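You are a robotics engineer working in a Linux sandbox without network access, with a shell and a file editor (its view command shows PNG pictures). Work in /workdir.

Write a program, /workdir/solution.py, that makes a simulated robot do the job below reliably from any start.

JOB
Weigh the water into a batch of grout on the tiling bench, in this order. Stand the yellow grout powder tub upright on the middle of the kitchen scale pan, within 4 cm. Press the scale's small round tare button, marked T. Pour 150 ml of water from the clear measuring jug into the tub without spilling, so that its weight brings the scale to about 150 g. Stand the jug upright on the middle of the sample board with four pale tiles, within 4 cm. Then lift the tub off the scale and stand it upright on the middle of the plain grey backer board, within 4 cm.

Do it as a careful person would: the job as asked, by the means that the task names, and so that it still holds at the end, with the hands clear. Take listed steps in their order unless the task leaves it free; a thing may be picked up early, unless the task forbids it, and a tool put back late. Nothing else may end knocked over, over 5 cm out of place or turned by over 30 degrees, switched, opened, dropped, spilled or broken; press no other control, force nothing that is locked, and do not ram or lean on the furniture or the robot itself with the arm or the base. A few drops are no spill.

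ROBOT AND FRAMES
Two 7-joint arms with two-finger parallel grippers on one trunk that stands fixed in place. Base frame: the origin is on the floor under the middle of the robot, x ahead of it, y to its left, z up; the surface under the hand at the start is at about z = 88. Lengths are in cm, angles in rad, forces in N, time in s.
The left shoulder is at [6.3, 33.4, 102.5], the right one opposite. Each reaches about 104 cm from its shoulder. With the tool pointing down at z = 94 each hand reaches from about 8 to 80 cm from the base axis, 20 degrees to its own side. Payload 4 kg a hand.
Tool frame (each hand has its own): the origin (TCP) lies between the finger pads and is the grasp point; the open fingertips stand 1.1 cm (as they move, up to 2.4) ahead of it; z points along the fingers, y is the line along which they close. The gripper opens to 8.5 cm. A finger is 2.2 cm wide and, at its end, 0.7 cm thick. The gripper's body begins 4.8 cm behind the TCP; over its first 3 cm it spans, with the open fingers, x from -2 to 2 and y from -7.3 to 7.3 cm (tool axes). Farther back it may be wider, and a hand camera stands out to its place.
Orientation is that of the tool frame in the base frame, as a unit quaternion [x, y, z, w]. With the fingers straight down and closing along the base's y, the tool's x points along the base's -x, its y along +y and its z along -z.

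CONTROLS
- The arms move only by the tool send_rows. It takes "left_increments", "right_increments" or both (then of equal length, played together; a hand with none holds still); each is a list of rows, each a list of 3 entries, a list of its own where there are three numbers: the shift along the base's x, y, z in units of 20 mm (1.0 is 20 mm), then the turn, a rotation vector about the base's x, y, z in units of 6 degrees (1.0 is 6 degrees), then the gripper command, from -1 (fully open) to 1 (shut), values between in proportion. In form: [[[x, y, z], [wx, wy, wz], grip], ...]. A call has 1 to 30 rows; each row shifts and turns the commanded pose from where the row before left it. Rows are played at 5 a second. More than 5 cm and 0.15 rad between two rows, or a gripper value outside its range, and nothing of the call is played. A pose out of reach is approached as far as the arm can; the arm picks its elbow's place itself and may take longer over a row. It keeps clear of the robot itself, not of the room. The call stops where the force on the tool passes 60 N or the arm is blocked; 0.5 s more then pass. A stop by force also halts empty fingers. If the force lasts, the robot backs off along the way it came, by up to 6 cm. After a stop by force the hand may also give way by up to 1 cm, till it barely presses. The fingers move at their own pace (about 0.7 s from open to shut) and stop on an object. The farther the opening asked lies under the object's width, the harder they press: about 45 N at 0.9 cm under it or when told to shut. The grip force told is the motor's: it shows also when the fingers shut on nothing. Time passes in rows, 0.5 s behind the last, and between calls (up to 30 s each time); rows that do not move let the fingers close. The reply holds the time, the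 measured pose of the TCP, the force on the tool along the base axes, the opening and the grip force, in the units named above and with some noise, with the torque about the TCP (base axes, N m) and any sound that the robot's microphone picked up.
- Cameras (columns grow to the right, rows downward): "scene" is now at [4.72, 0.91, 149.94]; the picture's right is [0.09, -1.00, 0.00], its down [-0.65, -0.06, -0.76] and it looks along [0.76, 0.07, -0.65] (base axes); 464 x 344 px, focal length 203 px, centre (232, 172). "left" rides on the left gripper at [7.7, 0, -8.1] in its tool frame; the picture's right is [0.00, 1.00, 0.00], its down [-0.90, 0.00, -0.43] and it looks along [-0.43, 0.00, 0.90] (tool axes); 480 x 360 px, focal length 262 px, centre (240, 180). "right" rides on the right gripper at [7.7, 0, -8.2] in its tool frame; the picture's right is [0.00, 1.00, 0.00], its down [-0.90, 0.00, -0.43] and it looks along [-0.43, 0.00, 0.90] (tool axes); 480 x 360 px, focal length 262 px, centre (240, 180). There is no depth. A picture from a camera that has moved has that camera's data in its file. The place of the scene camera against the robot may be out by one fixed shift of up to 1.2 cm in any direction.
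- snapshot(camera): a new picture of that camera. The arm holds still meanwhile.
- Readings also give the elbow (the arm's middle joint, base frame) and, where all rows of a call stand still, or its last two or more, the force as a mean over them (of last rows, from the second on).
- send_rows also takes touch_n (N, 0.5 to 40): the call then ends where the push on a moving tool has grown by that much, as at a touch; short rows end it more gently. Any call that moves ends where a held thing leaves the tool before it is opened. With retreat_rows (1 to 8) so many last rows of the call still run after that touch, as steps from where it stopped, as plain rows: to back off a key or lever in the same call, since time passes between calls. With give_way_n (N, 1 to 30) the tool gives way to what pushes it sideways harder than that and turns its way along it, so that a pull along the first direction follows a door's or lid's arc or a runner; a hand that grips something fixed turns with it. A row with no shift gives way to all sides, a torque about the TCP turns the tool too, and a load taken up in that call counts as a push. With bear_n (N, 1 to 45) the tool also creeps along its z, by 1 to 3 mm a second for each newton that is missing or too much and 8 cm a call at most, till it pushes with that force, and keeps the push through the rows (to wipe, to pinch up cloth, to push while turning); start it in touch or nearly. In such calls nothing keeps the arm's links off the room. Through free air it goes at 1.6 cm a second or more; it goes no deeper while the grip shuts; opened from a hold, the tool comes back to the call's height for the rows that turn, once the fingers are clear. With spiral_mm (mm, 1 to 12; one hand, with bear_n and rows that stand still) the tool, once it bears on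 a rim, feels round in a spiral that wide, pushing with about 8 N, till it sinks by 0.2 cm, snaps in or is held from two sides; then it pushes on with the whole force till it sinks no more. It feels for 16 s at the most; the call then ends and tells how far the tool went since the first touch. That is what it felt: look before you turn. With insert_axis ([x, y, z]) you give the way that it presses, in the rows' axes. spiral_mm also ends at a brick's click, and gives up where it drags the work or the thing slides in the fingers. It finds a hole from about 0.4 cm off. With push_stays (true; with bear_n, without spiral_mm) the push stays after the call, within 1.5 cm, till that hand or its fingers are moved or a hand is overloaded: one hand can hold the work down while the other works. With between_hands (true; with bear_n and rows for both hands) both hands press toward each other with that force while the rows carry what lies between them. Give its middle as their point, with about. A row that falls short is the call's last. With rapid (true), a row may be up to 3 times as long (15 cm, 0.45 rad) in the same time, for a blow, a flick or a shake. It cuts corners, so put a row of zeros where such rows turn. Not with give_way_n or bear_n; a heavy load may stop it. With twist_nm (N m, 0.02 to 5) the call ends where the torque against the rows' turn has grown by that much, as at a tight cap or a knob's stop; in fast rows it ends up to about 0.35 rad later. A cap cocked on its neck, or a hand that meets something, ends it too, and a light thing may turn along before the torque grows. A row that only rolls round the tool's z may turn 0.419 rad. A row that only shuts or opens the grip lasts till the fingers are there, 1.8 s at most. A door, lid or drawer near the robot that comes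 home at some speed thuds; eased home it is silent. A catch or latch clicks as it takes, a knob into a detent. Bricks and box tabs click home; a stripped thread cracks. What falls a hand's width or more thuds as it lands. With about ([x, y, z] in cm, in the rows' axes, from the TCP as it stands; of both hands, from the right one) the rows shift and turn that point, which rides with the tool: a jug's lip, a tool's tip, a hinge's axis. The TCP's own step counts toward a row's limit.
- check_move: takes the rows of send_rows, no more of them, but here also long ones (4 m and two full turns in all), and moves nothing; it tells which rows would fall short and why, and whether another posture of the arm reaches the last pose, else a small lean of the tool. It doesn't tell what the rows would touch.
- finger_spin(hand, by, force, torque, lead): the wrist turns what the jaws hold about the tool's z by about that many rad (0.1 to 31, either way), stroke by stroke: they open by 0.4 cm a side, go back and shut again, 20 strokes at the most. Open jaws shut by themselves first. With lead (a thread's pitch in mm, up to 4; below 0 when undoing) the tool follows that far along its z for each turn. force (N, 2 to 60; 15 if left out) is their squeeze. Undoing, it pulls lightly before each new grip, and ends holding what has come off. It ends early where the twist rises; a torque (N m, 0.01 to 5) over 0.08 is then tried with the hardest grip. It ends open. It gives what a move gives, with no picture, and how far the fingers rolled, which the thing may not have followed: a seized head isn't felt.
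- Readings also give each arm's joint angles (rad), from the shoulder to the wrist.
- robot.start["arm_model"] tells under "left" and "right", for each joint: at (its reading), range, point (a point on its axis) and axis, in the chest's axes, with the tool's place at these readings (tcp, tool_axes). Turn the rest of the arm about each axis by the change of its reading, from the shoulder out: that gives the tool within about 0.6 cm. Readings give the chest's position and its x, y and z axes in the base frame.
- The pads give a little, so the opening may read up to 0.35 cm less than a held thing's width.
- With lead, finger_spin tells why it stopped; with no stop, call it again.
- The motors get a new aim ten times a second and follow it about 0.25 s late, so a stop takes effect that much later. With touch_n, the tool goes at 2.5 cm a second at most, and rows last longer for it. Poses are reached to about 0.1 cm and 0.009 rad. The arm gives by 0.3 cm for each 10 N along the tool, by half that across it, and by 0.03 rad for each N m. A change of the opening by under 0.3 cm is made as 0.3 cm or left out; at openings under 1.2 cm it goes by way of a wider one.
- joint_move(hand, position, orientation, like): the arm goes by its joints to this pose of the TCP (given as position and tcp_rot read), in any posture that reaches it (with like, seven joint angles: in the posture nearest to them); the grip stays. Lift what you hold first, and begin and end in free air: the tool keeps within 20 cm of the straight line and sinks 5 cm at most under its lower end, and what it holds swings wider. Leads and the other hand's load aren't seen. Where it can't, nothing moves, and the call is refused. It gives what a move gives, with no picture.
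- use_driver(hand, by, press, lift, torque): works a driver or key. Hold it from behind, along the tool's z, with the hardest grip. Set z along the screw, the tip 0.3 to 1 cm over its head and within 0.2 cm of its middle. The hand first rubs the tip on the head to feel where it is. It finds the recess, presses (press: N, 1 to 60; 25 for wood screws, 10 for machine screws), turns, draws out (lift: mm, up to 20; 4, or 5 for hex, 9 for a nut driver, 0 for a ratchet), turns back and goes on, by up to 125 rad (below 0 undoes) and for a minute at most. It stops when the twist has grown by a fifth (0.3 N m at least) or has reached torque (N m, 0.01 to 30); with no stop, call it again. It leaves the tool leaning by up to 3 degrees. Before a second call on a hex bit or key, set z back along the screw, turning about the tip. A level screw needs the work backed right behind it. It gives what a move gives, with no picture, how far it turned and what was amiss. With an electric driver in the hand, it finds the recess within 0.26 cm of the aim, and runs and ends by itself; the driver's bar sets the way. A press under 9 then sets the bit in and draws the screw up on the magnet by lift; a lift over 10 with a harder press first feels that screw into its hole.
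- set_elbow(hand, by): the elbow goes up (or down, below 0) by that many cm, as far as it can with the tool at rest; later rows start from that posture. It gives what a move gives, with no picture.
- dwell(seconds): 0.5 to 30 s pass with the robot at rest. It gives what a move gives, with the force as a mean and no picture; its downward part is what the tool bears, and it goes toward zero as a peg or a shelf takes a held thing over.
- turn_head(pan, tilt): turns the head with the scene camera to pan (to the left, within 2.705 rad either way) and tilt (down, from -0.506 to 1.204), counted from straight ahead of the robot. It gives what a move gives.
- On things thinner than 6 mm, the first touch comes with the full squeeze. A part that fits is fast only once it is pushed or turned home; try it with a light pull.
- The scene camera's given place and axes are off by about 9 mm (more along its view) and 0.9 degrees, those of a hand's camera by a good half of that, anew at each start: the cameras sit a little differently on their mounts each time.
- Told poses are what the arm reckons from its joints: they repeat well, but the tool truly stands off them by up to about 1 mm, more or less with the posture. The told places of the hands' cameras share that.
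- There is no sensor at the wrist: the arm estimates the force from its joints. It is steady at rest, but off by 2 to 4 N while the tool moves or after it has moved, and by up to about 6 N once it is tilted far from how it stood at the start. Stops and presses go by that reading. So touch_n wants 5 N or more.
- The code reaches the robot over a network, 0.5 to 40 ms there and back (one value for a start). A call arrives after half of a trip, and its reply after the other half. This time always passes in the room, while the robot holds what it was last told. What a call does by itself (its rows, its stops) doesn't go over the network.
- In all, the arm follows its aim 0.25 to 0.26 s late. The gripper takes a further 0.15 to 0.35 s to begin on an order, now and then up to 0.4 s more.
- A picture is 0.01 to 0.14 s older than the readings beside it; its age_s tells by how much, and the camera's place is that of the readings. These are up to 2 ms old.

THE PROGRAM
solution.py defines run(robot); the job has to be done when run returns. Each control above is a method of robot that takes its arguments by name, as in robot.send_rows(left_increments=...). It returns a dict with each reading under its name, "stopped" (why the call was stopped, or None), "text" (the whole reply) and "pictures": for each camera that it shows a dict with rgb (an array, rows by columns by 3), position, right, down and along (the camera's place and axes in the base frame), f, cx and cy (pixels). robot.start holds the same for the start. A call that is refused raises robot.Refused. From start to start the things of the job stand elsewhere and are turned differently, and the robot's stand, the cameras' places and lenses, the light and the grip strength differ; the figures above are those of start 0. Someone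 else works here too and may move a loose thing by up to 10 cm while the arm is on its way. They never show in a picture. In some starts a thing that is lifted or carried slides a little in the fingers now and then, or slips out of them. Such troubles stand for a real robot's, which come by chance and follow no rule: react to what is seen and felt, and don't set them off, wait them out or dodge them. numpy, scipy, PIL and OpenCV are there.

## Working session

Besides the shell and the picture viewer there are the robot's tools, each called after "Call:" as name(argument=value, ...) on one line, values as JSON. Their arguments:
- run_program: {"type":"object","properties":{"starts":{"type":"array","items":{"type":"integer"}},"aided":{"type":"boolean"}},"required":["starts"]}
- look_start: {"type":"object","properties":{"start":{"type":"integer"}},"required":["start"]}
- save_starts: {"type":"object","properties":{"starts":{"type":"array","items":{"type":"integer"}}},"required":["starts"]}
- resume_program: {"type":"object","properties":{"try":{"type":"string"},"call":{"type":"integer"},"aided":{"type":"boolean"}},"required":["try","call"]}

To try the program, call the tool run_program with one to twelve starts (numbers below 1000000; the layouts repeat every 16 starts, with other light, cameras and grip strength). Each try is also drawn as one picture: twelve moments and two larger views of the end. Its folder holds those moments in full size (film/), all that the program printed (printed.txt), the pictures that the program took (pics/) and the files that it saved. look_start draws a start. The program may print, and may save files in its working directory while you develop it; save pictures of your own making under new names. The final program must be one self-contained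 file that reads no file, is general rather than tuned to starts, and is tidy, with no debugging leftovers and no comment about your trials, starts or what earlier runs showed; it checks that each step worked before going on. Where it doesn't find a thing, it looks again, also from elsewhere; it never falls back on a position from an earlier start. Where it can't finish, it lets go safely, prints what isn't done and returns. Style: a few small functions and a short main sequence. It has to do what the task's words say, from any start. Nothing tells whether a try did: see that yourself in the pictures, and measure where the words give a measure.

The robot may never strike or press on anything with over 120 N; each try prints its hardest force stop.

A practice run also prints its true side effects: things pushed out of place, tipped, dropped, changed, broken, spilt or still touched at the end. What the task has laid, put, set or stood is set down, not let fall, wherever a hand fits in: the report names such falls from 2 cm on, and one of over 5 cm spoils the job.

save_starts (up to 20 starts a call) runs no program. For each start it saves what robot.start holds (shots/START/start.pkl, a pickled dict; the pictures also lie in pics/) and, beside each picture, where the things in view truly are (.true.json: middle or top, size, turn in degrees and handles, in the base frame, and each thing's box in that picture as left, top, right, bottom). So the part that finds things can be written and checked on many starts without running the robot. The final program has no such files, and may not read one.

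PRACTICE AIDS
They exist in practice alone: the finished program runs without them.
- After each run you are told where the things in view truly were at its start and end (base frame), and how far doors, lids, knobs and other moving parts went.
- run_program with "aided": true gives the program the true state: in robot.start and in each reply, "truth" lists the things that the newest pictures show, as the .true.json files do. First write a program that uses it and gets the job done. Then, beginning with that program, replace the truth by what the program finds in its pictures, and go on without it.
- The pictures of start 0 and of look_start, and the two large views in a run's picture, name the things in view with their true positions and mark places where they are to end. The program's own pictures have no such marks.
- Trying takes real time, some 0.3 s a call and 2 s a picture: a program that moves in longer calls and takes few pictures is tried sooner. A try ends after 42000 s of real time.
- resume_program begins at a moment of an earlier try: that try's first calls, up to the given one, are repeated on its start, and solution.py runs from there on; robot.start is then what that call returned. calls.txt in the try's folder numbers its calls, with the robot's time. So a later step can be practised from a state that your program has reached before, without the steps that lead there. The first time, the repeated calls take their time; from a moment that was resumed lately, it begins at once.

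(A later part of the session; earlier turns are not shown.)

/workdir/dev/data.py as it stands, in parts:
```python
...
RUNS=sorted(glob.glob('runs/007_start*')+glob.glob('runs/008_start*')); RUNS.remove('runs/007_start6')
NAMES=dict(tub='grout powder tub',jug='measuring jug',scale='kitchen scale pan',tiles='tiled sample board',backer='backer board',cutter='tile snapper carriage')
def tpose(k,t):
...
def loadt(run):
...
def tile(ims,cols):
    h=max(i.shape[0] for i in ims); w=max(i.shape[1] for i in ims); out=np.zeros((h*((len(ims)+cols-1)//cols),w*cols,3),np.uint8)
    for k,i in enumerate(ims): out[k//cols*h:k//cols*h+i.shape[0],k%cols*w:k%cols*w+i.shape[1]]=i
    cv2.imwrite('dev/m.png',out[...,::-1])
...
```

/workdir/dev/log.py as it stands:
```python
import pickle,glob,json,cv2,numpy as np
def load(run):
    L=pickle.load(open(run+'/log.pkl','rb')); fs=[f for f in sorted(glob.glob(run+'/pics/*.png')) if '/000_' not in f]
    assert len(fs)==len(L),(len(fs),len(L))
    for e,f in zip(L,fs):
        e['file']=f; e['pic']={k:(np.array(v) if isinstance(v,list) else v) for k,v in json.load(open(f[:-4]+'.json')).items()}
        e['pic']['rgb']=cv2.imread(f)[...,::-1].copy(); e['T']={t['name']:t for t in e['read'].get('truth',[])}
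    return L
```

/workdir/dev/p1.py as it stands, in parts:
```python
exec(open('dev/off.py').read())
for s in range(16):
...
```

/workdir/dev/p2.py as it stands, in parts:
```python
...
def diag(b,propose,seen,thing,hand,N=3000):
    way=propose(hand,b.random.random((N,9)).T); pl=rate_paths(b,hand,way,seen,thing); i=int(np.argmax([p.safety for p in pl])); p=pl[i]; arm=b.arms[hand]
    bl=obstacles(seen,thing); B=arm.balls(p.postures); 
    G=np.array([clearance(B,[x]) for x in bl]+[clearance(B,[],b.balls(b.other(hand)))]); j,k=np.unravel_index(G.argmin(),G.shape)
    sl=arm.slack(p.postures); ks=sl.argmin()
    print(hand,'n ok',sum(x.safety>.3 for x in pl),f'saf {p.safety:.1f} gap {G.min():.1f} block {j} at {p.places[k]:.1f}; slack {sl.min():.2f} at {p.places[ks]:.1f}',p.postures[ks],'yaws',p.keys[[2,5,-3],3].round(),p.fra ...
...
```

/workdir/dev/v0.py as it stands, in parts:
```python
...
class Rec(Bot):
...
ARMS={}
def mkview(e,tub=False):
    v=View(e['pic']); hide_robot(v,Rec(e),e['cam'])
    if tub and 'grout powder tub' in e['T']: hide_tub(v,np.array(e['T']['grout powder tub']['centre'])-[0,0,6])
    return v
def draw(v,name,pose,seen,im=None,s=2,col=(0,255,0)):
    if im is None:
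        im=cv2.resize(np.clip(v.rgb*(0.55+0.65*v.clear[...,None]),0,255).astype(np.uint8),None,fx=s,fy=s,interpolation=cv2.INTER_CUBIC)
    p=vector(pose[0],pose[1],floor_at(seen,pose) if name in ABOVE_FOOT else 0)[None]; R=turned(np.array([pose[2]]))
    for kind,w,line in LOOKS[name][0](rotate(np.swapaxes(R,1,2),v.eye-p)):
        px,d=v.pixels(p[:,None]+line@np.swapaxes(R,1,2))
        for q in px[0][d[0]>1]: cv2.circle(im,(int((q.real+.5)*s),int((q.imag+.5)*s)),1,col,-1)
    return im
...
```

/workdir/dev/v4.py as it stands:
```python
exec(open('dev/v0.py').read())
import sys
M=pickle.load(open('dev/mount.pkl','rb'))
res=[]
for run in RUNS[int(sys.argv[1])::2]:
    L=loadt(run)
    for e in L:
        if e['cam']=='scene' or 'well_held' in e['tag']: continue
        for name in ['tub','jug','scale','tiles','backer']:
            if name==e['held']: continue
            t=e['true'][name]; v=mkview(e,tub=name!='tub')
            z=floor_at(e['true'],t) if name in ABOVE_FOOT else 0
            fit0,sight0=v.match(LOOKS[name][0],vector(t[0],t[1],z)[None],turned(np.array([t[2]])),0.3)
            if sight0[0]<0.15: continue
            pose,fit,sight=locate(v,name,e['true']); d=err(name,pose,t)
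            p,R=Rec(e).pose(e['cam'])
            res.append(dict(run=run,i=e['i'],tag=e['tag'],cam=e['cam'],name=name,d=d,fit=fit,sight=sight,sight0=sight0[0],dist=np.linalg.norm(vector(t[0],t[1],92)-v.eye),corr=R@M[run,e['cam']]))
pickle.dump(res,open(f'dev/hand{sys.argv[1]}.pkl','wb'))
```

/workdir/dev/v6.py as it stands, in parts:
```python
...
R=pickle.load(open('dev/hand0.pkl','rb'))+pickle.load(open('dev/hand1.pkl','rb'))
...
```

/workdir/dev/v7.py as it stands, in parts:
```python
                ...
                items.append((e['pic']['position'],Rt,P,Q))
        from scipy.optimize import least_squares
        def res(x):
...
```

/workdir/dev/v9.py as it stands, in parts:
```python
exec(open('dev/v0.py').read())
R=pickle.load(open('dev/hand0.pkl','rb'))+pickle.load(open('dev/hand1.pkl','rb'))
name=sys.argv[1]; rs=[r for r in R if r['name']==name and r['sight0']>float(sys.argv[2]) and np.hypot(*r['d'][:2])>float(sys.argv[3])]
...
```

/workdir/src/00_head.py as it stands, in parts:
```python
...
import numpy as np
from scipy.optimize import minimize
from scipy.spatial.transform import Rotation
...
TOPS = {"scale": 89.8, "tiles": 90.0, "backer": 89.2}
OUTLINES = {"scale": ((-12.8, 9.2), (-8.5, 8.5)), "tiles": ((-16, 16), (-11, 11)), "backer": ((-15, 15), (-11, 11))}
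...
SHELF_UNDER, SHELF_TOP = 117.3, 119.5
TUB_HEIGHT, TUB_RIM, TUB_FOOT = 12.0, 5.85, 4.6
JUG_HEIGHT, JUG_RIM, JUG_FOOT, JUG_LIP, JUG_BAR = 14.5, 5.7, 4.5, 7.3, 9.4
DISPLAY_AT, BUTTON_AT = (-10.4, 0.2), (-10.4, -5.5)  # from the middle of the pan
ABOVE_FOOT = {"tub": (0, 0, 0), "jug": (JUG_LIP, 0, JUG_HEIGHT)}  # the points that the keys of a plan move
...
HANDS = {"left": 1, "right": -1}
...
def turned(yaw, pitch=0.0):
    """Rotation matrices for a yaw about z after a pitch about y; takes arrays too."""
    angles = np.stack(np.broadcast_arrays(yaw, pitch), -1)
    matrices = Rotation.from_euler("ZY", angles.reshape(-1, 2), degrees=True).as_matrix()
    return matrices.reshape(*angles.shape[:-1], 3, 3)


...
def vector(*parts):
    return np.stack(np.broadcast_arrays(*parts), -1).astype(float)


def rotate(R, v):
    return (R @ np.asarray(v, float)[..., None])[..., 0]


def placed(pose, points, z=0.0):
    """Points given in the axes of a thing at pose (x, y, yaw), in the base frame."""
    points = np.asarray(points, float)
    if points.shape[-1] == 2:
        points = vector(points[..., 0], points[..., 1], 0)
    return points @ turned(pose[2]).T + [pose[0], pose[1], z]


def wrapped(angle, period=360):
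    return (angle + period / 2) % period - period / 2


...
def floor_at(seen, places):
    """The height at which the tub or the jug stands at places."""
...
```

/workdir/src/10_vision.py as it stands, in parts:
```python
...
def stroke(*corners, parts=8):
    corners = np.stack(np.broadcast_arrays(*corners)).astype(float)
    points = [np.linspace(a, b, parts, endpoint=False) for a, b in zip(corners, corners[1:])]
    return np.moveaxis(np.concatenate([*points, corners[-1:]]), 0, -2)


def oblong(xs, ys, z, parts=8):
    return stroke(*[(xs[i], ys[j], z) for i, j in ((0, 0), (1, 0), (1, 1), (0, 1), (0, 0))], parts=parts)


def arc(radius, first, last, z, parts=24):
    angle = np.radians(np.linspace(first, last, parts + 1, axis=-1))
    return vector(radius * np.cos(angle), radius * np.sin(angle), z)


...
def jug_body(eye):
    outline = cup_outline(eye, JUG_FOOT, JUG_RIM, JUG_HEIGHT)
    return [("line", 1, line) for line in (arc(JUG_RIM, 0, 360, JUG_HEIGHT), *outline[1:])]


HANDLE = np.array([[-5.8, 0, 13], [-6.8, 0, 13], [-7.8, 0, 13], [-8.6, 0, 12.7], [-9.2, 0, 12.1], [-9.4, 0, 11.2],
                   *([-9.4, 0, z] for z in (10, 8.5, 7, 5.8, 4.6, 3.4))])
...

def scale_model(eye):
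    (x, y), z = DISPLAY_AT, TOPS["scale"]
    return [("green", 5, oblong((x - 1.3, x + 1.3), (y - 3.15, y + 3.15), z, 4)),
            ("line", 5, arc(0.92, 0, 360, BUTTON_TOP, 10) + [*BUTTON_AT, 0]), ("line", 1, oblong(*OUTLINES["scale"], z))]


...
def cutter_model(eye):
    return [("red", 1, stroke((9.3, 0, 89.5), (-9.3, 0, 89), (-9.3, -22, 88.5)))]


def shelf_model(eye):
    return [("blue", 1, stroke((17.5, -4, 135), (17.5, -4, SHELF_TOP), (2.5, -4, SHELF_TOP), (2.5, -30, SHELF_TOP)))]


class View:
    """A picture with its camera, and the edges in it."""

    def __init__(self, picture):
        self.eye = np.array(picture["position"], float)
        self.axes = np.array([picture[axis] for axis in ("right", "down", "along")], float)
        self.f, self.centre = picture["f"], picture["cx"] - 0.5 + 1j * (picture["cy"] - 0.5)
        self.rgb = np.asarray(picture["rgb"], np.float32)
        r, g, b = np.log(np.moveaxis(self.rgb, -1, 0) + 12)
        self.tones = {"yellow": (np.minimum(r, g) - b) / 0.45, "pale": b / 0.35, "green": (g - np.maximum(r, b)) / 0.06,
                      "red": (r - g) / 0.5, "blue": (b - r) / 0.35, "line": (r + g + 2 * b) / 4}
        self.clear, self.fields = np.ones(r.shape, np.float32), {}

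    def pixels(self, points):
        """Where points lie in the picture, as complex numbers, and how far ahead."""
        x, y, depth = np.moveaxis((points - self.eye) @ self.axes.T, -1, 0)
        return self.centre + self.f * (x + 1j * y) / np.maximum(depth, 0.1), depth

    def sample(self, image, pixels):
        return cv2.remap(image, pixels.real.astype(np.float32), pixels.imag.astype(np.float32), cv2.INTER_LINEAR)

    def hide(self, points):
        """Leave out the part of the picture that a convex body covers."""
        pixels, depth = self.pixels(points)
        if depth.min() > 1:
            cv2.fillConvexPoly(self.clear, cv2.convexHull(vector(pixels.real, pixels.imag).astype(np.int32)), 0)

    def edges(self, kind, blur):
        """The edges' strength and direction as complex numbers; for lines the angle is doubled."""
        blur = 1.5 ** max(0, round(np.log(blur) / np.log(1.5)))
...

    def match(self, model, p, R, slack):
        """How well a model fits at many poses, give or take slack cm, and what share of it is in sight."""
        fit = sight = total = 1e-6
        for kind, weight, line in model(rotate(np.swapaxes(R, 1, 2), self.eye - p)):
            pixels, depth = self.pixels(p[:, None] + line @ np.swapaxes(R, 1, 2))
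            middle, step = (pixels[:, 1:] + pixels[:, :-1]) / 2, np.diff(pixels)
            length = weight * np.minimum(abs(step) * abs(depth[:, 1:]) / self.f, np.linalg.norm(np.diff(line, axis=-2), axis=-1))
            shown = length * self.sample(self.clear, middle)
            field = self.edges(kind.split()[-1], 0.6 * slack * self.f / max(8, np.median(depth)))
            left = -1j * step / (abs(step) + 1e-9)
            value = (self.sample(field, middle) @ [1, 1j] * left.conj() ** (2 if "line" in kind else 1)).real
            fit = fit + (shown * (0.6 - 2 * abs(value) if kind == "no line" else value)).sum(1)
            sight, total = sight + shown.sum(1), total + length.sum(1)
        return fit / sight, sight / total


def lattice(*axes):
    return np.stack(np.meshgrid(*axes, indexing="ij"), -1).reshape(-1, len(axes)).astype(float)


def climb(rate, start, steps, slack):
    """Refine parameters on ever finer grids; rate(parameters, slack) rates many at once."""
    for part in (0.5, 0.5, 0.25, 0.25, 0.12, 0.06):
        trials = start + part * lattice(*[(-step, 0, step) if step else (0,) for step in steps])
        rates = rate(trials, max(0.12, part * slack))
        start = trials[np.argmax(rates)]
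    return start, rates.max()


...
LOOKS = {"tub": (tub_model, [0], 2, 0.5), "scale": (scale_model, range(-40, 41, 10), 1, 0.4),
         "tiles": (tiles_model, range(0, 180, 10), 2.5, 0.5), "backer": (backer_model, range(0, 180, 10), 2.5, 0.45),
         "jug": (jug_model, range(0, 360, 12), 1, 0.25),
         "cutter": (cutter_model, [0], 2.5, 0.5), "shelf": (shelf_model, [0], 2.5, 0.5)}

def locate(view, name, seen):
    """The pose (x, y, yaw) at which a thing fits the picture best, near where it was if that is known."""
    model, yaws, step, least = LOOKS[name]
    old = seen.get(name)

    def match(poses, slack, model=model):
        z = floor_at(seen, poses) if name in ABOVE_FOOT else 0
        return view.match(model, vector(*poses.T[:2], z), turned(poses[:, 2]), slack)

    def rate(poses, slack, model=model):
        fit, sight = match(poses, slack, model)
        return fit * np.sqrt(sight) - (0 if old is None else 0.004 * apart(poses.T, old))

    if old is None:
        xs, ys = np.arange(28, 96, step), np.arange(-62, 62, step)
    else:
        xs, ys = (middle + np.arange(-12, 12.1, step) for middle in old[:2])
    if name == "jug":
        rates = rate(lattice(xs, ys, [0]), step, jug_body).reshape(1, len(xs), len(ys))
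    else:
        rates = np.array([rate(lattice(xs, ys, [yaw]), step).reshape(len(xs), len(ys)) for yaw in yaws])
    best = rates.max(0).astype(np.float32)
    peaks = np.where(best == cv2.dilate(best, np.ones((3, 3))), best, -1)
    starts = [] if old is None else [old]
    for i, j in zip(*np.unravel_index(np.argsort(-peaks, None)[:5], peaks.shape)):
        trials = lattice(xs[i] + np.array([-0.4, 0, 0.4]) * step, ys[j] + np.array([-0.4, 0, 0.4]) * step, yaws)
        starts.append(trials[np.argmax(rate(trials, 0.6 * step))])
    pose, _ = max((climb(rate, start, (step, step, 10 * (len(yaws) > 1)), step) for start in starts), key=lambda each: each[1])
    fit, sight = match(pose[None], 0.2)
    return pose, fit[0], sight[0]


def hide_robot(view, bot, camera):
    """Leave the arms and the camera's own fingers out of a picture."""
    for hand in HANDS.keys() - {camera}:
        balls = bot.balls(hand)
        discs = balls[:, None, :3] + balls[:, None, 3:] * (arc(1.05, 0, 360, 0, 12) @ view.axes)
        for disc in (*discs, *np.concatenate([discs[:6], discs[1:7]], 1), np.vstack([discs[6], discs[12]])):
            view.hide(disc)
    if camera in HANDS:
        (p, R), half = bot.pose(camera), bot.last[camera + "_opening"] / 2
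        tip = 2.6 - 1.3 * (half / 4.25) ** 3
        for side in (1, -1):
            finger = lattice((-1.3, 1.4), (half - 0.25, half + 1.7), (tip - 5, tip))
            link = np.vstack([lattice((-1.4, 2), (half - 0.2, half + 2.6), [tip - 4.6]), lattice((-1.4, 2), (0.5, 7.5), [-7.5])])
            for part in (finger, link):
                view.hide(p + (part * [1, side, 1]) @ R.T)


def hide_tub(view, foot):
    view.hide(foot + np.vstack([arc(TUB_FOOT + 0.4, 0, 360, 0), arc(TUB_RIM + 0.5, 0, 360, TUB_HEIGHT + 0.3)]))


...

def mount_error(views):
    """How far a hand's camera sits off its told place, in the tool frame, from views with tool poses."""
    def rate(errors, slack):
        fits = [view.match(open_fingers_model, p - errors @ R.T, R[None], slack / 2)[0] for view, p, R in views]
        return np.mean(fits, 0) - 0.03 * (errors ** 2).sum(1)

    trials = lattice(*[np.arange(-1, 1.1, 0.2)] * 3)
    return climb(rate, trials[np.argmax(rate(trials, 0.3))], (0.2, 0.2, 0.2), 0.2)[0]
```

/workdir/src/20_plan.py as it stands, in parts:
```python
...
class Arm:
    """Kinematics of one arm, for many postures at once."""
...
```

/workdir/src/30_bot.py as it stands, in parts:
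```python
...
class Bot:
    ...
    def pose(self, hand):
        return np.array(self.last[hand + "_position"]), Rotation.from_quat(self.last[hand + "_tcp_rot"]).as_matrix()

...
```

View /workdir/dev/m.png

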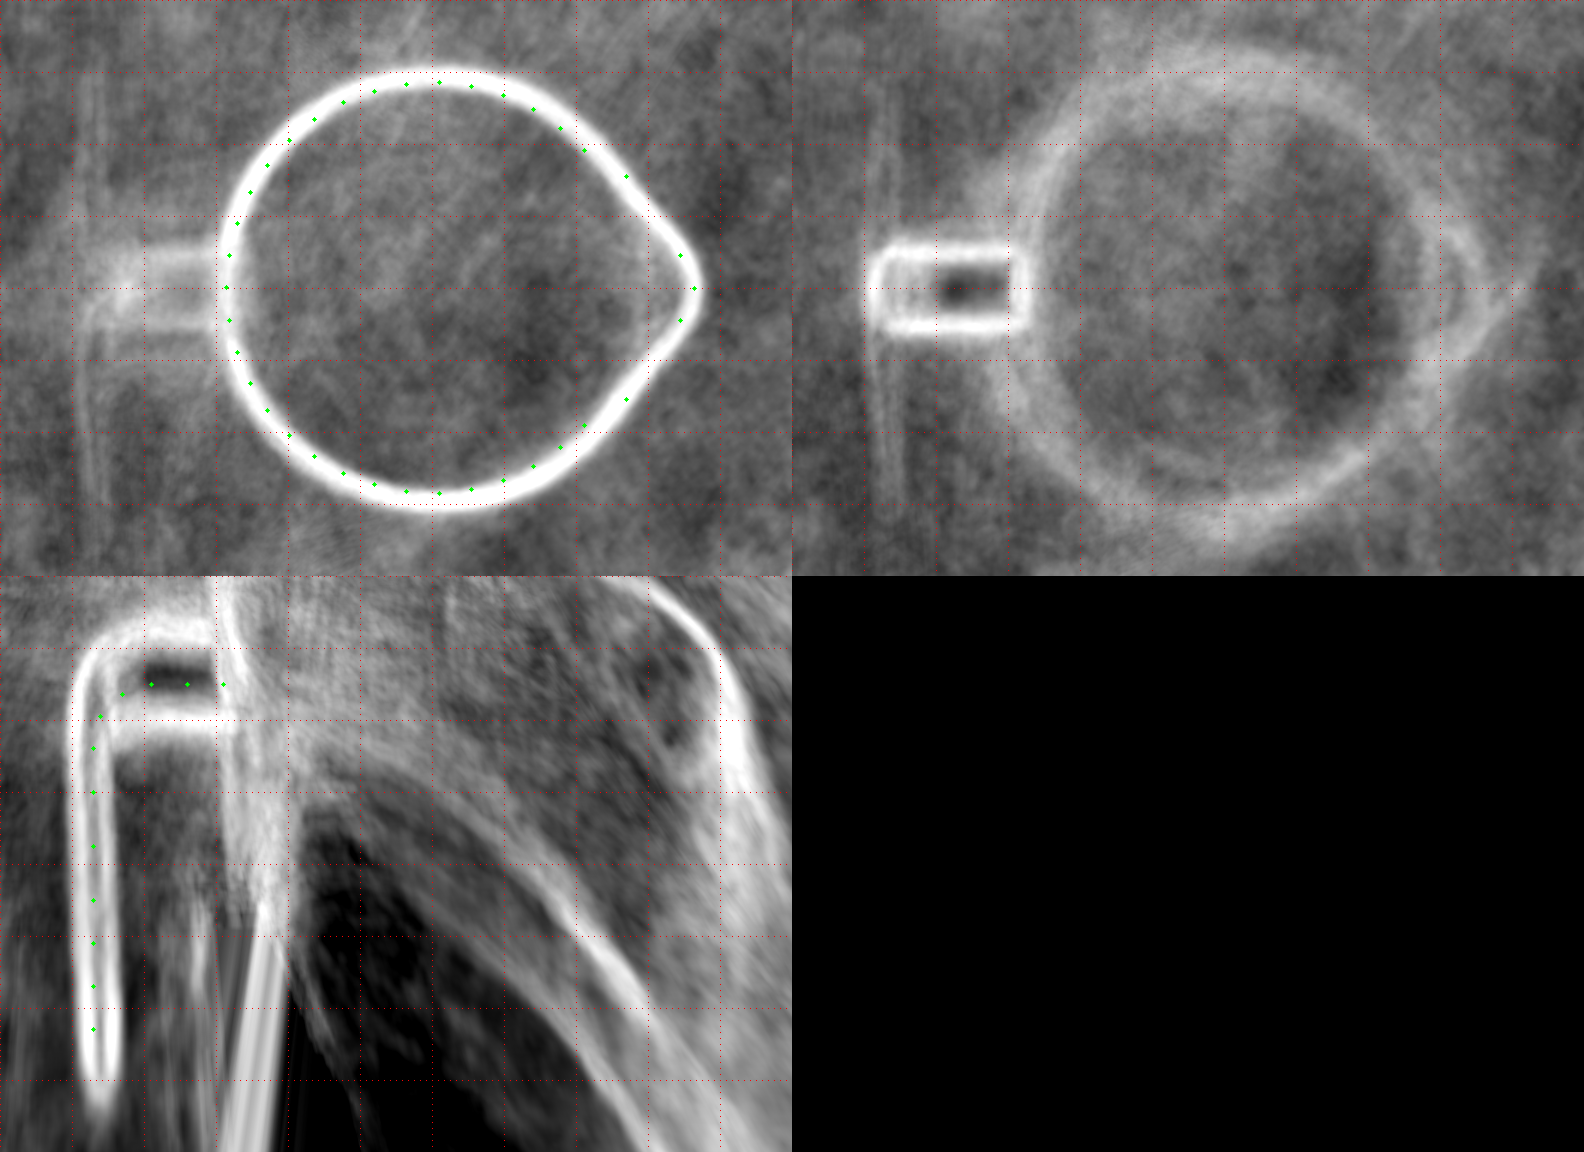

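```bash
cd /workdir && python3 - <<'EOF'
s=open('src/10_vision.py').read()
a=s.index('HANDLE = np.array'); b=s.index('def scale_model')
s=s[:a]+'''HANDLE = stroke((-5.8, 0, 13), (-8.3, 0, 13), (-9.4, 0, 12.3), (-9.5, 0, 10.5), (-9.35, 0, 7), (-9.15, 0, 3.2), parts=3)
SPOUT = stroke((4.5, -3.95, 14.5), (6.95, -0.95, 14.5), (7.35, 0, 14.5), (6.95, 0.95, 14.5), (4.5, 3.95, 14.5), parts=3)


def jug_model(eye):
    along = np.gradient(HANDLE, axis=0)
    thick, wide = np.cross(along / np.linalg.norm(along, axis=1, keepdims=True), [0, 0.42, 0]), np.array([0, 1.05, 0])
    across = np.cross(eye[:, None] - HANDLE, along)
    angle = np.arctan2((across * thick).sum(-1), across @ wide)[..., None]
    edge = np.sin(angle) * thick + np.cos(angle) * wide
    return [("line", 1, arc(JUG_RIM, 45, 315, JUG_HEIGHT, 30)), ("line", 2.5, SPOUT), *jug_body(eye)[1:],
            ("line", 1.5, HANDLE + edge), ("line", 1.5, HANDLE - edge)]


'''+s[b:]
s=s.replace('''            length = weight * np.minimum(abs(step) * abs(depth[:, 1:]) / self.f, np.linalg.norm(np.diff(line, axis=-2), axis=-1))
            shown = length * self.sample(self.clear, middle)
''','''            length = np.linalg.norm(np.diff(line, axis=-2), axis=-1)
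            shown = weight * np.minimum(abs(step) * depth[:, 1:] / self.f, length) * self.sample(self.clear, middle) * (depth[:, 1:] > 2)
''').replace("total + length.sum(1)","total + weight * length.sum(-1)")
open('src/10_vision.py','w').write(s)
s=open('src/00_head.py').read().replace("14.5, 5.7, 4.5, 7.3, 9.4","14.5, 5.85, 4.5, 7.3, 9.4"); open('src/00_head.py','w').write(s)
s=open('dev/v0.py').read().replace("    if tub and","    if e['cam']!='scene' and cal: v.eye=v.eye+Rec(e).pose(e['cam'])[1]@MOUNT[e['run'],e['cam']]\n    if tub and").replace("def mkview(e,tub=False):","MOUNT=pickle.load(open('dev/mount.pkl','rb'))\ndef mkview(e,tub=False,cal=True):")
open('dev/v0.py','w').write(s)
s=open('dev/v4.py').read().replace("for name in ['tub','jug','scale','tiles','backer']:","for name in sys.argv[2:] or ['tub','jug','scale','tiles','backer']:").replace("corr=R@M[run,e['cam']])","corr=0*R@M[run,e['cam']],h=v.eye[2]-89)").replace("sight0[0]<0.15","sight0[0]<0.1")
open('dev/v4.py','w').write(s)
EOF
cat > dev/h.sh <<'EOF'
(OMP_NUM_THREADS=1 python3 dev/v4.py 0 $* & OMP_NUM_THREADS=1 python3 dev/v4.py 1 $*; wait) 2>&1 | tail
EOF
sh dev/h.sh jug; python3 dev/v6.py | grep -v "^('tub\|^('scale" | sed 's/corr \[[^]]*\]//; s/.observe.<genexpr>//; s/np.//'
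```

```text
('jug', 'grip_jug/inspect', False_) 4 dist 35 sight [0.58 0.65] err [0.14 0.25 0.27]  yaw [0.45 1.05 1.2 ]
('jug', 'grip_jug/inspect', False_) 7 dist 35 sight [0.49 0.68] err [0.18 0.26 0.26]  yaw [0.6  1.24 1.3 ]
('jug', 'grip_jug/take_hold', False_) 9 dist 34 sight [0.48 0.55] err [0.28 0.46 0.47]  yaw [  1.6   26.28 119.  ]
('jug', 'grip_jug/take_hold', True_) 9 dist 23 sight [0.38 0.41] err [0.25 0.44 0.49]  yaw [  3.1   29.96 132.2 ]
('jug', 'grip_jug/take_hold', False_) 18 dist 33 sight [0.43 0.57] err [0.21 0.32 0.38]  yaw [1.2  2.53 3.  ]
('jug', 'grip_jug/take_hold', True_) 14 dist 23 sight [0.38 0.4 ] err [0.28 0.42 0.56]  yaw [2.25 4.88 5.6 ]
('jug', 'grip_jug/turn_jug/take_hold', False_) 11 dist 32 sight [0.4  0.51] err [0.18 0.26 0.33]  yaw [  0.6   2.5 120.4]
('jug', 'grip_jug/turn_jug/take_hold', True_) 1 dist 23 sight [0.49 0.49] err [0.06 0.06 0.06]  yaw [1.2 1.2 1.2]
('jug', 'inspect', False_) 5 dist 35 sight [0.61 0.77] err [0.14 0.34 0.36]  yaw [0.9  1.14 1.3 ]
('jug', 'inspect', False_) 8 dist 35 sight [0.59 0.69] err [0.16 0.35 0.44]  yaw [0.9  1.89 2.1 ]
007_start4 33 add_water [-0.15  7.44 87.3 ] 35 0.71
007_start4 37 stand_tub/take_hold [ 0.62  1.22 72.6 ] 77 0.46
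008_start10 66 stand_tub/take_hold [  0.06   0.93 116.4 ] 80 0.63
```

```bash
cd /workdir && cat > dev/v10.py <<'EOF'
exec(open('dev/v0.py').read())
R=pickle.load(open('dev/hand0.pkl','rb'))+pickle.load(open('dev/hand1.pkl','rb'))
rs=[r for r in R if r['name']=='jug' and r['sight0']>0.3 and r['dist']<48 and (abs(r['d'][2])>12 or np.hypot(*r['d'][:2])>1.2)]
ims=[]; print(len(rs),len([r for r in R if r['name']=='jug' and r['sight0']>0.3 and r['dist']<48]))
for r in rs[:12]:
    e=loadt(r['run'])[r['i']]; v=mkview(e,True); t=e['true']['jug']; pose=t+r['d']
    im=draw(v,'jug',pose,e['true'],s=1,col=(255,0,0)); im=draw(v,'jug',t,e['true'],im,s=1)
    f0,s0=v.match(jug_model,vector(t[0],t[1],floor_at(e['true'],t))[None],turned(t[2:]),0.2)
    cv2.putText(im,f"{r['run'][9:]} {r['i']} {r['tag'][:12]} f{r['fit']:.2f} s{r['sight']:.2f} true {f0[0]:.2f} {s0[0]:.2f}",(3,14),0,0.5,(255,255,0)); ims.append(im)
tile(ims,4)
EOF
python3 dev/v10.py
```

```text
12 160
```

View /workdir/dev/m.png

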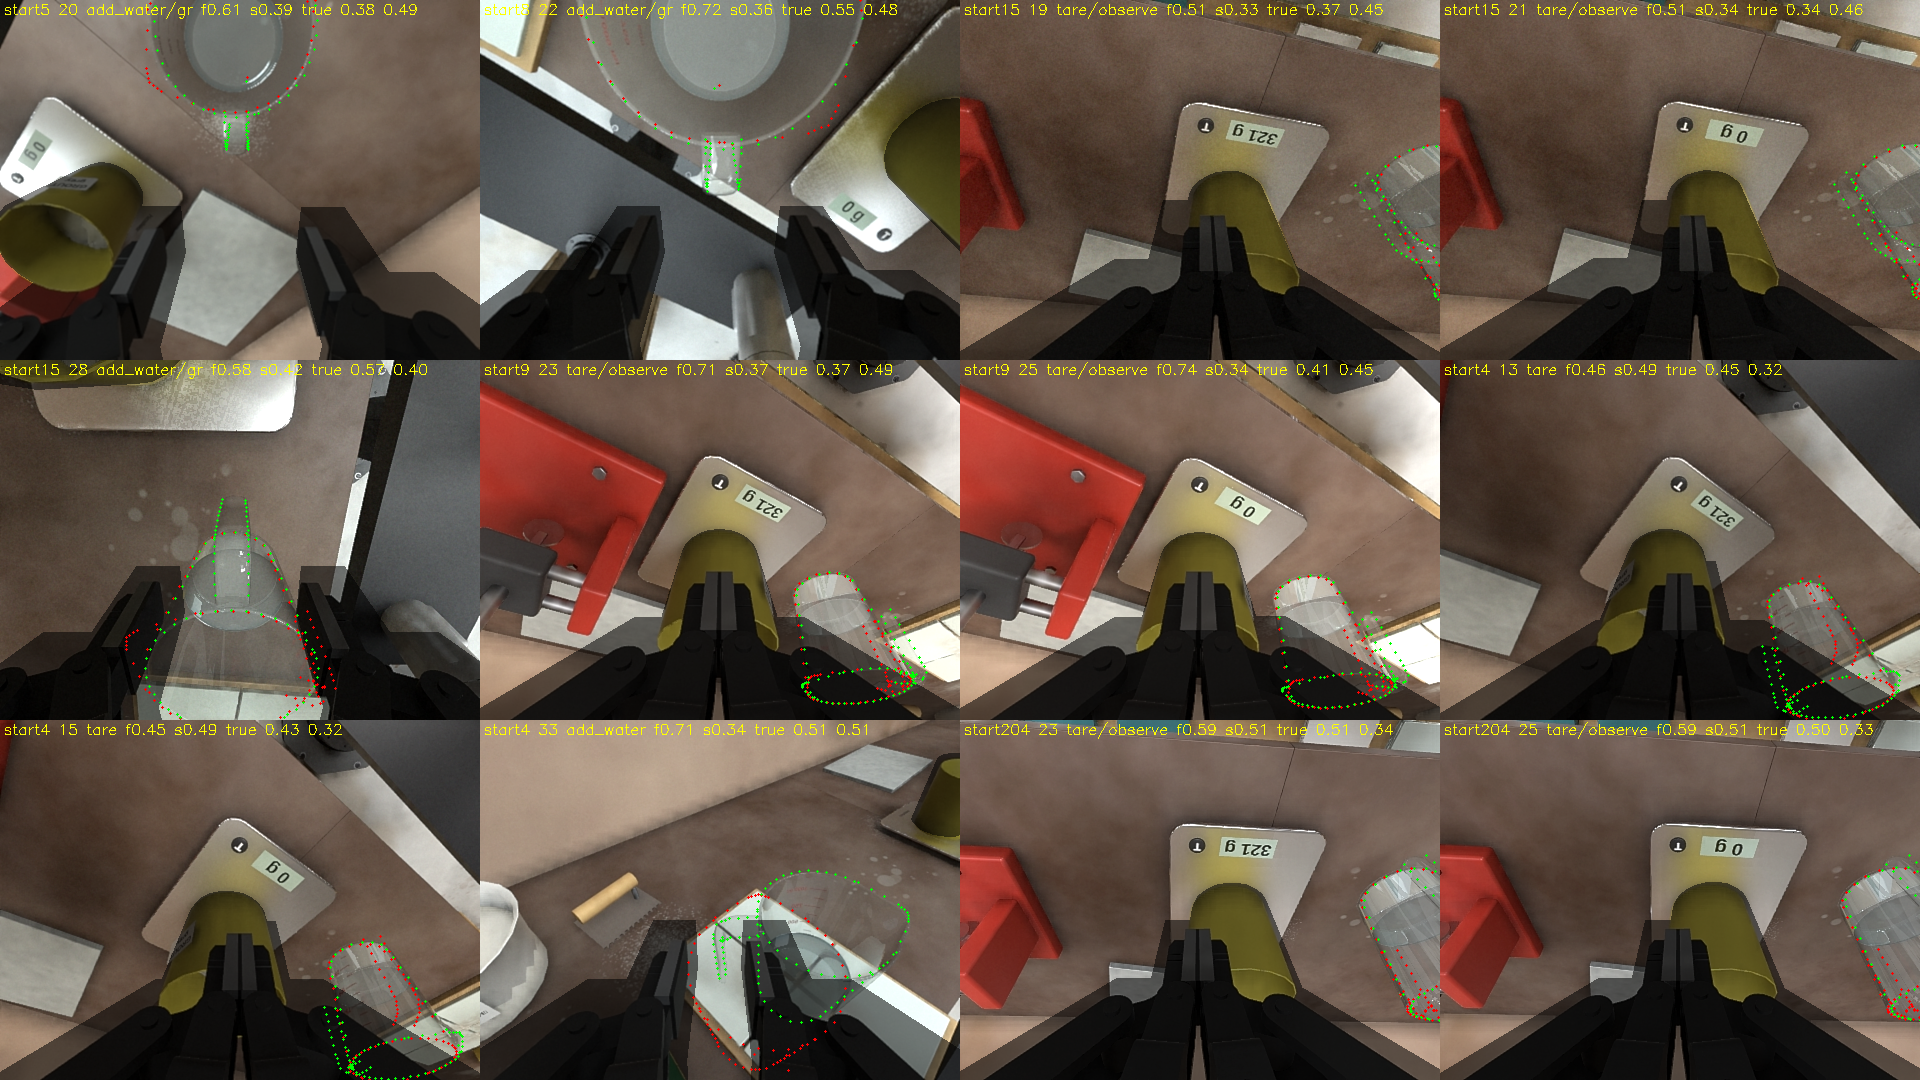

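```bash
cd /workdir && python3 - <<'EOF'
s=open('src/10_vision.py').read()
a=s.index('class View:'); b=s.index('    def sample(')
s=s[:a]+'''class View:
    """A picture with its camera, and the edges in it. The camera's error is a shift and a turn in its own axes."""

    def __init__(self, picture, error):
        self.told = np.array([picture[key] for key in ("position", "right", "down", "along")], float)
        self.f, self.centre = picture["f"], picture["cx"] - 0.5 + 1j * (picture["cy"] - 0.5)
        r, g, b = np.log(np.moveaxis(np.asarray(picture["rgb"], np.float32), -1, 0) + 12)
        self.tones = {"yellow": (np.minimum(r, g) - b) / 0.45, "pale": b / 0.35, "green": (g - np.maximum(r, b)) / 0.06,
                      "red": (r - g) / 0.5, "blue": (b - r) / 0.35, "line": (r + g + 2 * b) / 4}
        self.clear, self.fields = np.ones(r.shape, np.float32), {}
        self.correct(error)

    def correct(self, error):
        self.eye = self.told[0] + error[:3] @ self.told[1:]
        self.axes = Rotation.from_rotvec(error[3:], degrees=True).as_matrix() @ self.told[1:]

    def pixels(self, points):
        """Where points lie in the picture, as complex numbers, and how far ahead."""
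        x, y, depth = np.moveaxis((points - self.eye) @ self.axes.T, -1, 0)
        return self.centre + self.f * (x + 1j * y) / np.maximum(depth, 0.1), depth

'''+s[b:]
s=s.replace('''        if depth.min() > 1:
            cv2.fillConvexPoly(self.clear, cv2.convexHull(vector(pixels.real, pixels.imag).astype(np.int32)), 0)''','''        corners = vector(pixels.real, pixels.imag)[depth > 1].astype(np.int32)
        if len(corners):
            cv2.fillConvexPoly(self.clear, cv2.convexHull(corners), 0)''')
a=s.index('    def match('); b=s.index('def lattice')
s=s[:a]+'''    def match(self, model, p, R, slack):
        """How well a model fits at many poses, give or take slack cm, and what share of it is in sight."""
        fit = sight = facing = whole = 1e-6
        for kind, weight, line in model(rotate(np.swapaxes(R, 1, 2), self.eye - p)):
            pixels, depth = self.pixels(p[:, None] + line @ np.swapaxes(R, 1, 2))
            middle, step = (pixels[:, 1:] + pixels[:, :-1]) / 2, np.diff(pixels)
            length = weight * np.linalg.norm(np.diff(line, axis=-2), axis=-1)
            across = np.minimum(weight * abs(step * depth[:, 1:]) / self.f, length)
            shown = across * self.sample(self.clear, middle) * (depth[:, 1:] > 2)
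            field = self.edges(kind.split()[-1], 0.6 * slack * self.f / max(8, np.median(depth)))
            left = -1j * step / (abs(step) + 1e-9)
            value = (self.sample(field, middle) @ [1, 1j] * left.conj() ** (2 if "line" in kind else 1)).real
            fit = fit + (shown * (0.6 - 2 * abs(value) if kind == "no line" else value)).sum(1)
            sight, facing, whole = sight + shown.sum(1), facing + across.sum(1), whole + length.sum(-1)
        return fit / np.sqrt(sight * whole), sight / facing


'''+s[b:]
a=s.index('def locate('); b=s.index('def hide_robot')
s=s[:a]+'''def locate(view, name, seen):
    """The pose (x, y, yaw) at which a thing fits a view best, the fit and the share in sight.

    A thing seen before is sought near that place, and has to fit better elsewhere to count as moved."""
    model, yaws, step, _ = LOOKS[name]

    def match(poses, slack, model=model):
        z = floor_at(seen, poses) if name in ABOVE_FOOT else 0
        return view.match(model, vector(*poses.T[:2], z), turned(poses[:, 2]), slack)

    def refined(start):
        pose = climb(lambda poses, slack: match(poses, slack)[0], start, (step, step, 10 * (len(yaws) > 1)), step)
        return pose, *np.ravel(match(pose[None], 0.2))

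    xs, ys = np.arange(28, 96, step), np.arange(-62, 62, step)
    if name in seen:
        xs, ys = (middle + np.arange(-12, 12.1, step) for middle in seen[name][:2])
    rough = [(0, jug_body)] if name == "jug" else [(yaw, model) for yaw in yaws]
    fits = np.max([match(lattice(xs, ys, [yaw]), step, shape)[0] for yaw, shape in rough], 0).reshape(len(xs), len(ys))
    peaks = np.where(fits == cv2.dilate(fits, np.ones((3, 3))), fits, -1)
    found, near = [], np.array([-0.4, 0, 0.4]) * step
    for i, j in zip(*np.unravel_index(np.argsort(-peaks, None)[:5], peaks.shape)):
        trials = lattice(xs[i] + near, ys[j] + near, yaws)
        found.append(refined(trials[np.argmax(match(trials, 0.6 * step)[0])]))
    pose, fit, sight = max(found, key=lambda each: each[1])
    stayed = refined(seen[name]) if name in seen else (None, -1, 0)
    return stayed if stayed[1] > fit - (0.02 if sight > 0.85 else 0.12) else (pose, fit, sight)


'''+s[b:]
s=s.replace("    return start, rates.max()\n","    return start\n").replace('''        rates = rate(trials, max(0.12, part * slack))
        start = trials[np.argmax(rates)]
''','''        start = trials[np.argmax(rate(trials, max(0.12, part * slack)))]
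''')
a=s.index('def mount_error')
s=s[:a]+'''def hand_error(views):
    """How a hand's camera sits off its told place, from views of its open fingers with their tool poses."""
    def rate(shifts, slack):
        fits = [view.match(open_fingers_model, p - shifts @ view.axes, R[None], slack / 2)[0] for view, p, R in views]
        return np.mean(fits, 0) - 0.025 * (shifts ** 2).sum(1)

    trials = lattice(*[np.arange(-1, 1.1, 0.2)] * 3)
    return np.append(climb(rate, trials[np.argmax(rate(trials, 0.3))], (0.2, 0.2, 0.2), 0.2), [0, 0, 0])


def head_error(view, sighted, known):
    """How the head's camera sits off its told place, from where it sights things and where they are known to be."""
    def marks(poses):
        return np.array([placed(poses[name], MARKS[name]) for name in MARKS if name in sighted and name in known])

    def misfit(error):
        view.correct(error)
        miss = view.pixels(marks(known))[0] - pixels
        return np.concatenate([miss.real, miss.imag, error / [0.8, 0.8, 1, 0.6, 0.6, 0.6]])

    pixels = view.pixels(marks(sighted))[0]
    return least_squares(misfit, np.zeros(6), loss="soft_l1").x
'''
s=s.replace("\n\ndef locate(","MARKS = {\"tub\": (0, 0, 95), \"jug\": (0, 0, 97), \"scale\": (-7, -1, 90), \"tiles\": (0, 0, 90), \"backer\": (0, 0, 89)}\n\n\ndef locate(").replace("0.5)}\nMARKS","0.5)}\nMARKS")
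open('src/10_vision.py','w').write(s)
s=open('src/00_head.py').read().replace("import minimize","import least_squares"); open('src/00_head.py','w').write(s)
EOF
grep -n -B3 -A3 "^MARKS" src/10_vision.py
cat > dev/v0.py <<'EOF'
exec(open('dev/off.py').read()); exec(open('dev/data.py').read())
import os
class Rec(Bot):
    def __init__(s,e):
        if e['run'] not in ARMS:
            st=pickle.load(open(f"shots/{int(e['run'].split('start')[1])%16}/start.pkl",'rb')); ARMS[e['run']]={h:Arm(st,h) for h in HANDS}
        s.arms=ARMS[e['run']]; s.last=e['read']; s.held=e.get('held')
ARMS={}
ERR=pickle.load(open('dev/err.pkl','rb')) if os.path.exists('dev/err.pkl') else {}
def mkview(e,tub=False,cal=True):
    v=View(e['pic'],ERR.get((e['run'],e['cam']),np.zeros(6))*cal); v.rgb=e['pic']['rgb'].astype(np.float32); hide_robot(v,Rec(e),e['cam'])
    if tub and 'grout powder tub' in e['T']: hide_tub(v,np.array(e['T']['grout powder tub']['centre'])-[0,0,6])
    return v
def draw(v,name,pose,seen,im=None,s=2,col=(0,255,0)):
    if im is None:
        im=cv2.resize(np.clip(v.rgb*(0.55+0.65*v.clear[...,None]),0,255).astype(np.uint8),None,fx=s,fy=s,interpolation=cv2.INTER_CUBIC)
    p=vector(pose[0],pose[1],floor_at(seen,pose) if name in ABOVE_FOOT else 0)[None]; R=turned(np.array([pose[2]]))
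    for kind,w,line in LOOKS[name][0](rotate(np.swapaxes(R,1,2),v.eye-p)):
        px,d=v.pixels(p[:,None]+line@np.swapaxes(R,1,2))
        for q in px[0][d[0]>1]: cv2.circle(im,(int((q.real+.5)*s),int((q.imag+.5)*s)),1,col,-1)
    return im
def err(name,pose,t):
    d=pose-t; d[2]=wrapped(d[2],180 if name in('tiles','backer') else 360); return d
def hide_flat(v,name,pose):
    v.hide(placed(pose,oblong(*OUTLINES[name],TOPS[name],1)))
def find_all(v,seen,names=('tub','jug','scale','tiles','backer','cutter','shelf')):
    seen=dict(seen); out={}
    for name in names:
        pose,fit,sight=out[name]=locate(v,name,seen); seen[name]=pose
        if name=='tub': hide_tub(v,vector(*pose[:2],floor_at(seen,pose)))
        if name in('scale','tiles'): hide_flat(v,name,pose)
    return out
EOF
cat > dev/v1.py <<'EOF'
exec(open('dev/v0.py').read())
E={}; rng=np.random.default_rng(0); D={k:[] for k in LOOKS}
for run in RUNS:
    L=loadt(run); n=int(run.split('start')[1])
    for h in HANDS:
        pic=json.load(open(f'{run}/pics/000_{h}.json')); pic['rgb']=cv2.imread(f'{run}/pics/000_{h}.png')[...,::-1]
        R=np.diag([-1.,1,-1]); e=next(e for e in L if e['cam']==h); p1,R1=Rec(e).pose(h); p=np.array(pic['position'])-R@R1.T@(e['pic']['position']-p1)
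        E[run,h]=hand_error([(View(pic,np.zeros(6)),p,R)]+[(View(e['pic'],np.zeros(6)),*Rec(e).pose(h)) for e in L if e['cam']==h and e['read'][h+'_opening']>8.4][:1])
    e=L[1]; v=mkview(e,cal=False); t0=time.time(); o=find_all(v,{}); t1=time.time()-t0
    known={k:e['true'][k]+[*rng.normal(0,0.4,2),0] for k in MARKS}
    E[run,'scene']=ERR[run,'scene']=head_error(v,{k:x[0] for k,x in o.items()},known)
    v=mkview(e); o2=find_all(v,{k:x[0] for k,x in o.items()})
    for k in o: D[k].append([*err(k,o[k][0],e['true'][k]),*o[k][1:],*err(k,o2[k][0],e['true'][k]),*o2[k][1:]])
    print(run[5:],E[run,'scene'],f'{t1:.1f}s',[k for k in o if np.hypot(*D[k][-1][:2])>7],[k for k in o if np.hypot(*D[k][-1][5:7])>2.5])
for k,d in D.items():
    d=np.array(d); print(k,'raw fit',np.percentile(d[:,3],[0,10,50]),'cal err med',np.median(d[:,5:8],0),'sd',d[:,5:8].std(0),'fit',np.percentile(d[:,8],[0,10,50]),'sight',np.percentile(d[:,9],[0,50]))
pickle.dump(E,open('dev/err.pkl','wb'))
EOF
python3 dev/v1.py
```

```text
155-         "tiles": (tiles_model, range(0, 180, 10), 2.5, 0.5), "backer": (backer_model, range(0, 180, 10), 2.5, 0.45),
156-         "jug": (jug_model, range(0, 360, 12), 1, 0.25),
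157-         "cutter": (cutter_model, [0], 2.5, 0.5), "shelf": (shelf_model, [0], 2.5, 0.5)}
158:MARKS = {"tub": (0, 0, 95), "jug": (0, 0, 97), "scale": (-7, -1, 90), "tiles": (0, 0, 90), "backer": (0, 0, 89)}
159-
160-
161-def locate(view, name, seen):
007_start0 [-0.38  0.69  1.11  0.54  0.73 -0.12] 1.1s ['shelf'] []
007_start1 [-0.34 -0.06  0.19 -0.61  0.61 -0.14] 1.0s [] []
007_start2 [ 0.57  0.34  0.09 -0.16 -0.69  0.97] 1.1s [] []
007_start4 [ 0.18 -0.07  0.35 -0.75  0.18  0.95] 1.0s [] []
007_start5 [ 0.24 -0.66  0.3  -0.11 -0.49 -0.45] 1.1s [] ['shelf']
007_start7 [ 0.03 -0.51  0.64 -0.09 -0.18 -0.81] 1.1s [] []
007_start8 [ 0.36 -2.04 -0.94 -0.56 -0.2   1.19] 1.1s ['scale'] ['scale', 'shelf']
008_start10 [-0.16 -1.03  0.65 -0.19  0.46  1.17] 1.0s [] []
008_start101 [ 0.18 -0.32 -1.14 -0.29  0.08 -0.38] 1.0s [] []
008_start11 [ 0.02  0.12  0.54 -0.07 -0.1  -0.52] 1.0s [] []
008_start12 [ 2.25 -0.49 -0.24 -0.73 -0.29  0.26] 1.0s [] []
008_start14 [-0.67  0.37  0.87  0.34  0.52 -0.31] 1.0s [] []
008_start15 [ 1.05  0.05 -2.37  0.2  -0.08  0.45] 1.1s [] []
008_start204 [-0.16  0.5   0.4   0.32 -0.32  0.01] 1.0s [] []
008_start29 [ 0.31 -0.08  0.24 -0.02 -0.11  0.41] 1.0s [] []
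008_start3 [ 0.    0.06 -0.86 -0.31 -0.48 -0.89] 1.0s [] []
008_start318 [-0.01  0.32 -0.81 -0.62 -0.06  0.23] 1.0s [] []
008_start6 [ 0.22  0.65 -0.87  0.99 -0.42 -0.22] 1.0s [] []
008_start9 [-1.03  0.15  0.12  0.03  0.06 -0.55] 1.0s [] []
tub raw fit [0.5  0.52 0.56] cal err med [-0.2  0.2  0. ] sd [0.48 0.28 0.  ] fit [0.48 0.52 0.57] sight [1. 1.]
scale raw fit [0.4  0.62 0.68] cal err med [-0.   -0.02  0.6 ] sd [1.16 9.85 0.92] fit [0.44 0.63 0.69] sight [1. 1.]
tiles raw fit [0.6  0.7  0.74] cal err med [ 0.    0.22 -0.1 ] sd [0.33 0.3  0.68] fit [0.59 0.7  0.76] sight [0.56 1.  ]
backer raw fit [0.5  0.63 0.68] cal err med [-0.15  0.15  0.5 ] sd [0.31 0.39 0.65] fit [0.6  0.66 0.71] sight [1. 1.]
jug raw fit [0.33 0.38 0.44] cal err med [ 0.12 -0.    0.7 ] sd [ 0.32  0.25 13.98] fit [0.34 0.37 0.44] sight [0.78 1.  ]
cutter raw fit [0.56 0.64 0.68] cal err med [-0.9 -0.6  0. ] sd [0.47 0.48 0.  ] fit [0.63 0.66 0.68] sight [0.93 1.  ]
shelf raw fit [0.65 0.67 0.71] cal err med [1.53 0.7  0.  ] sd [1.03 0.49 0.  ] fit [0.65 0.67 0.71] sight [0.88 1.  ]
```

```bash
cd /workdir && python3 - <<'EOF'
s=open('src/10_vision.py').read()
s=s.replace("stroke((9.3, 0, 89.5), (-9.3, 0, 89), (-9.3, -22, 88.5))","stroke((8.4, -0.6, 89.5), (-10.2, -0.6, 89), (-10.2, -22, 88.5))")
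s=s.replace("stroke((17.5, -4, 135), (17.5, -4, SHELF_TOP), (2.5, -4, SHELF_TOP), (2.5, -30, SHELF_TOP))","stroke((19, -3.3, 135), (19, -3.3, SHELF_TOP), (4, -3.3, SHELF_TOP), (4, -30, SHELF_TOP))")
open('src/10_vision.py','w').write(s)
EOF
cat > dev/v2.py <<'EOF'
exec(open('dev/v0.py').read())
e=loadt('runs/007_start8')[1]; v=mkview(e,cal=False); o=find_all(v,{}); im=None
for k in o: im=draw(v,k,o[k][0],{},im,s=3)
print(o['scale'],locate(mkview(e,cal=False),'scale',e['true']),e['true']['scale'])
tile([im[150:900]],1)
EOF
python3 dev/v2.py
```

```text
(array([37.19, 20.68,  0.6 ]), np.float64(0.4035305439964651), np.float64(1.0)) (array([ 41.04, -21.94,   1.2 ]), np.float64(0.38238783515912106), np.float64(1.0)) [ 44.1 -23.    0. ]
```

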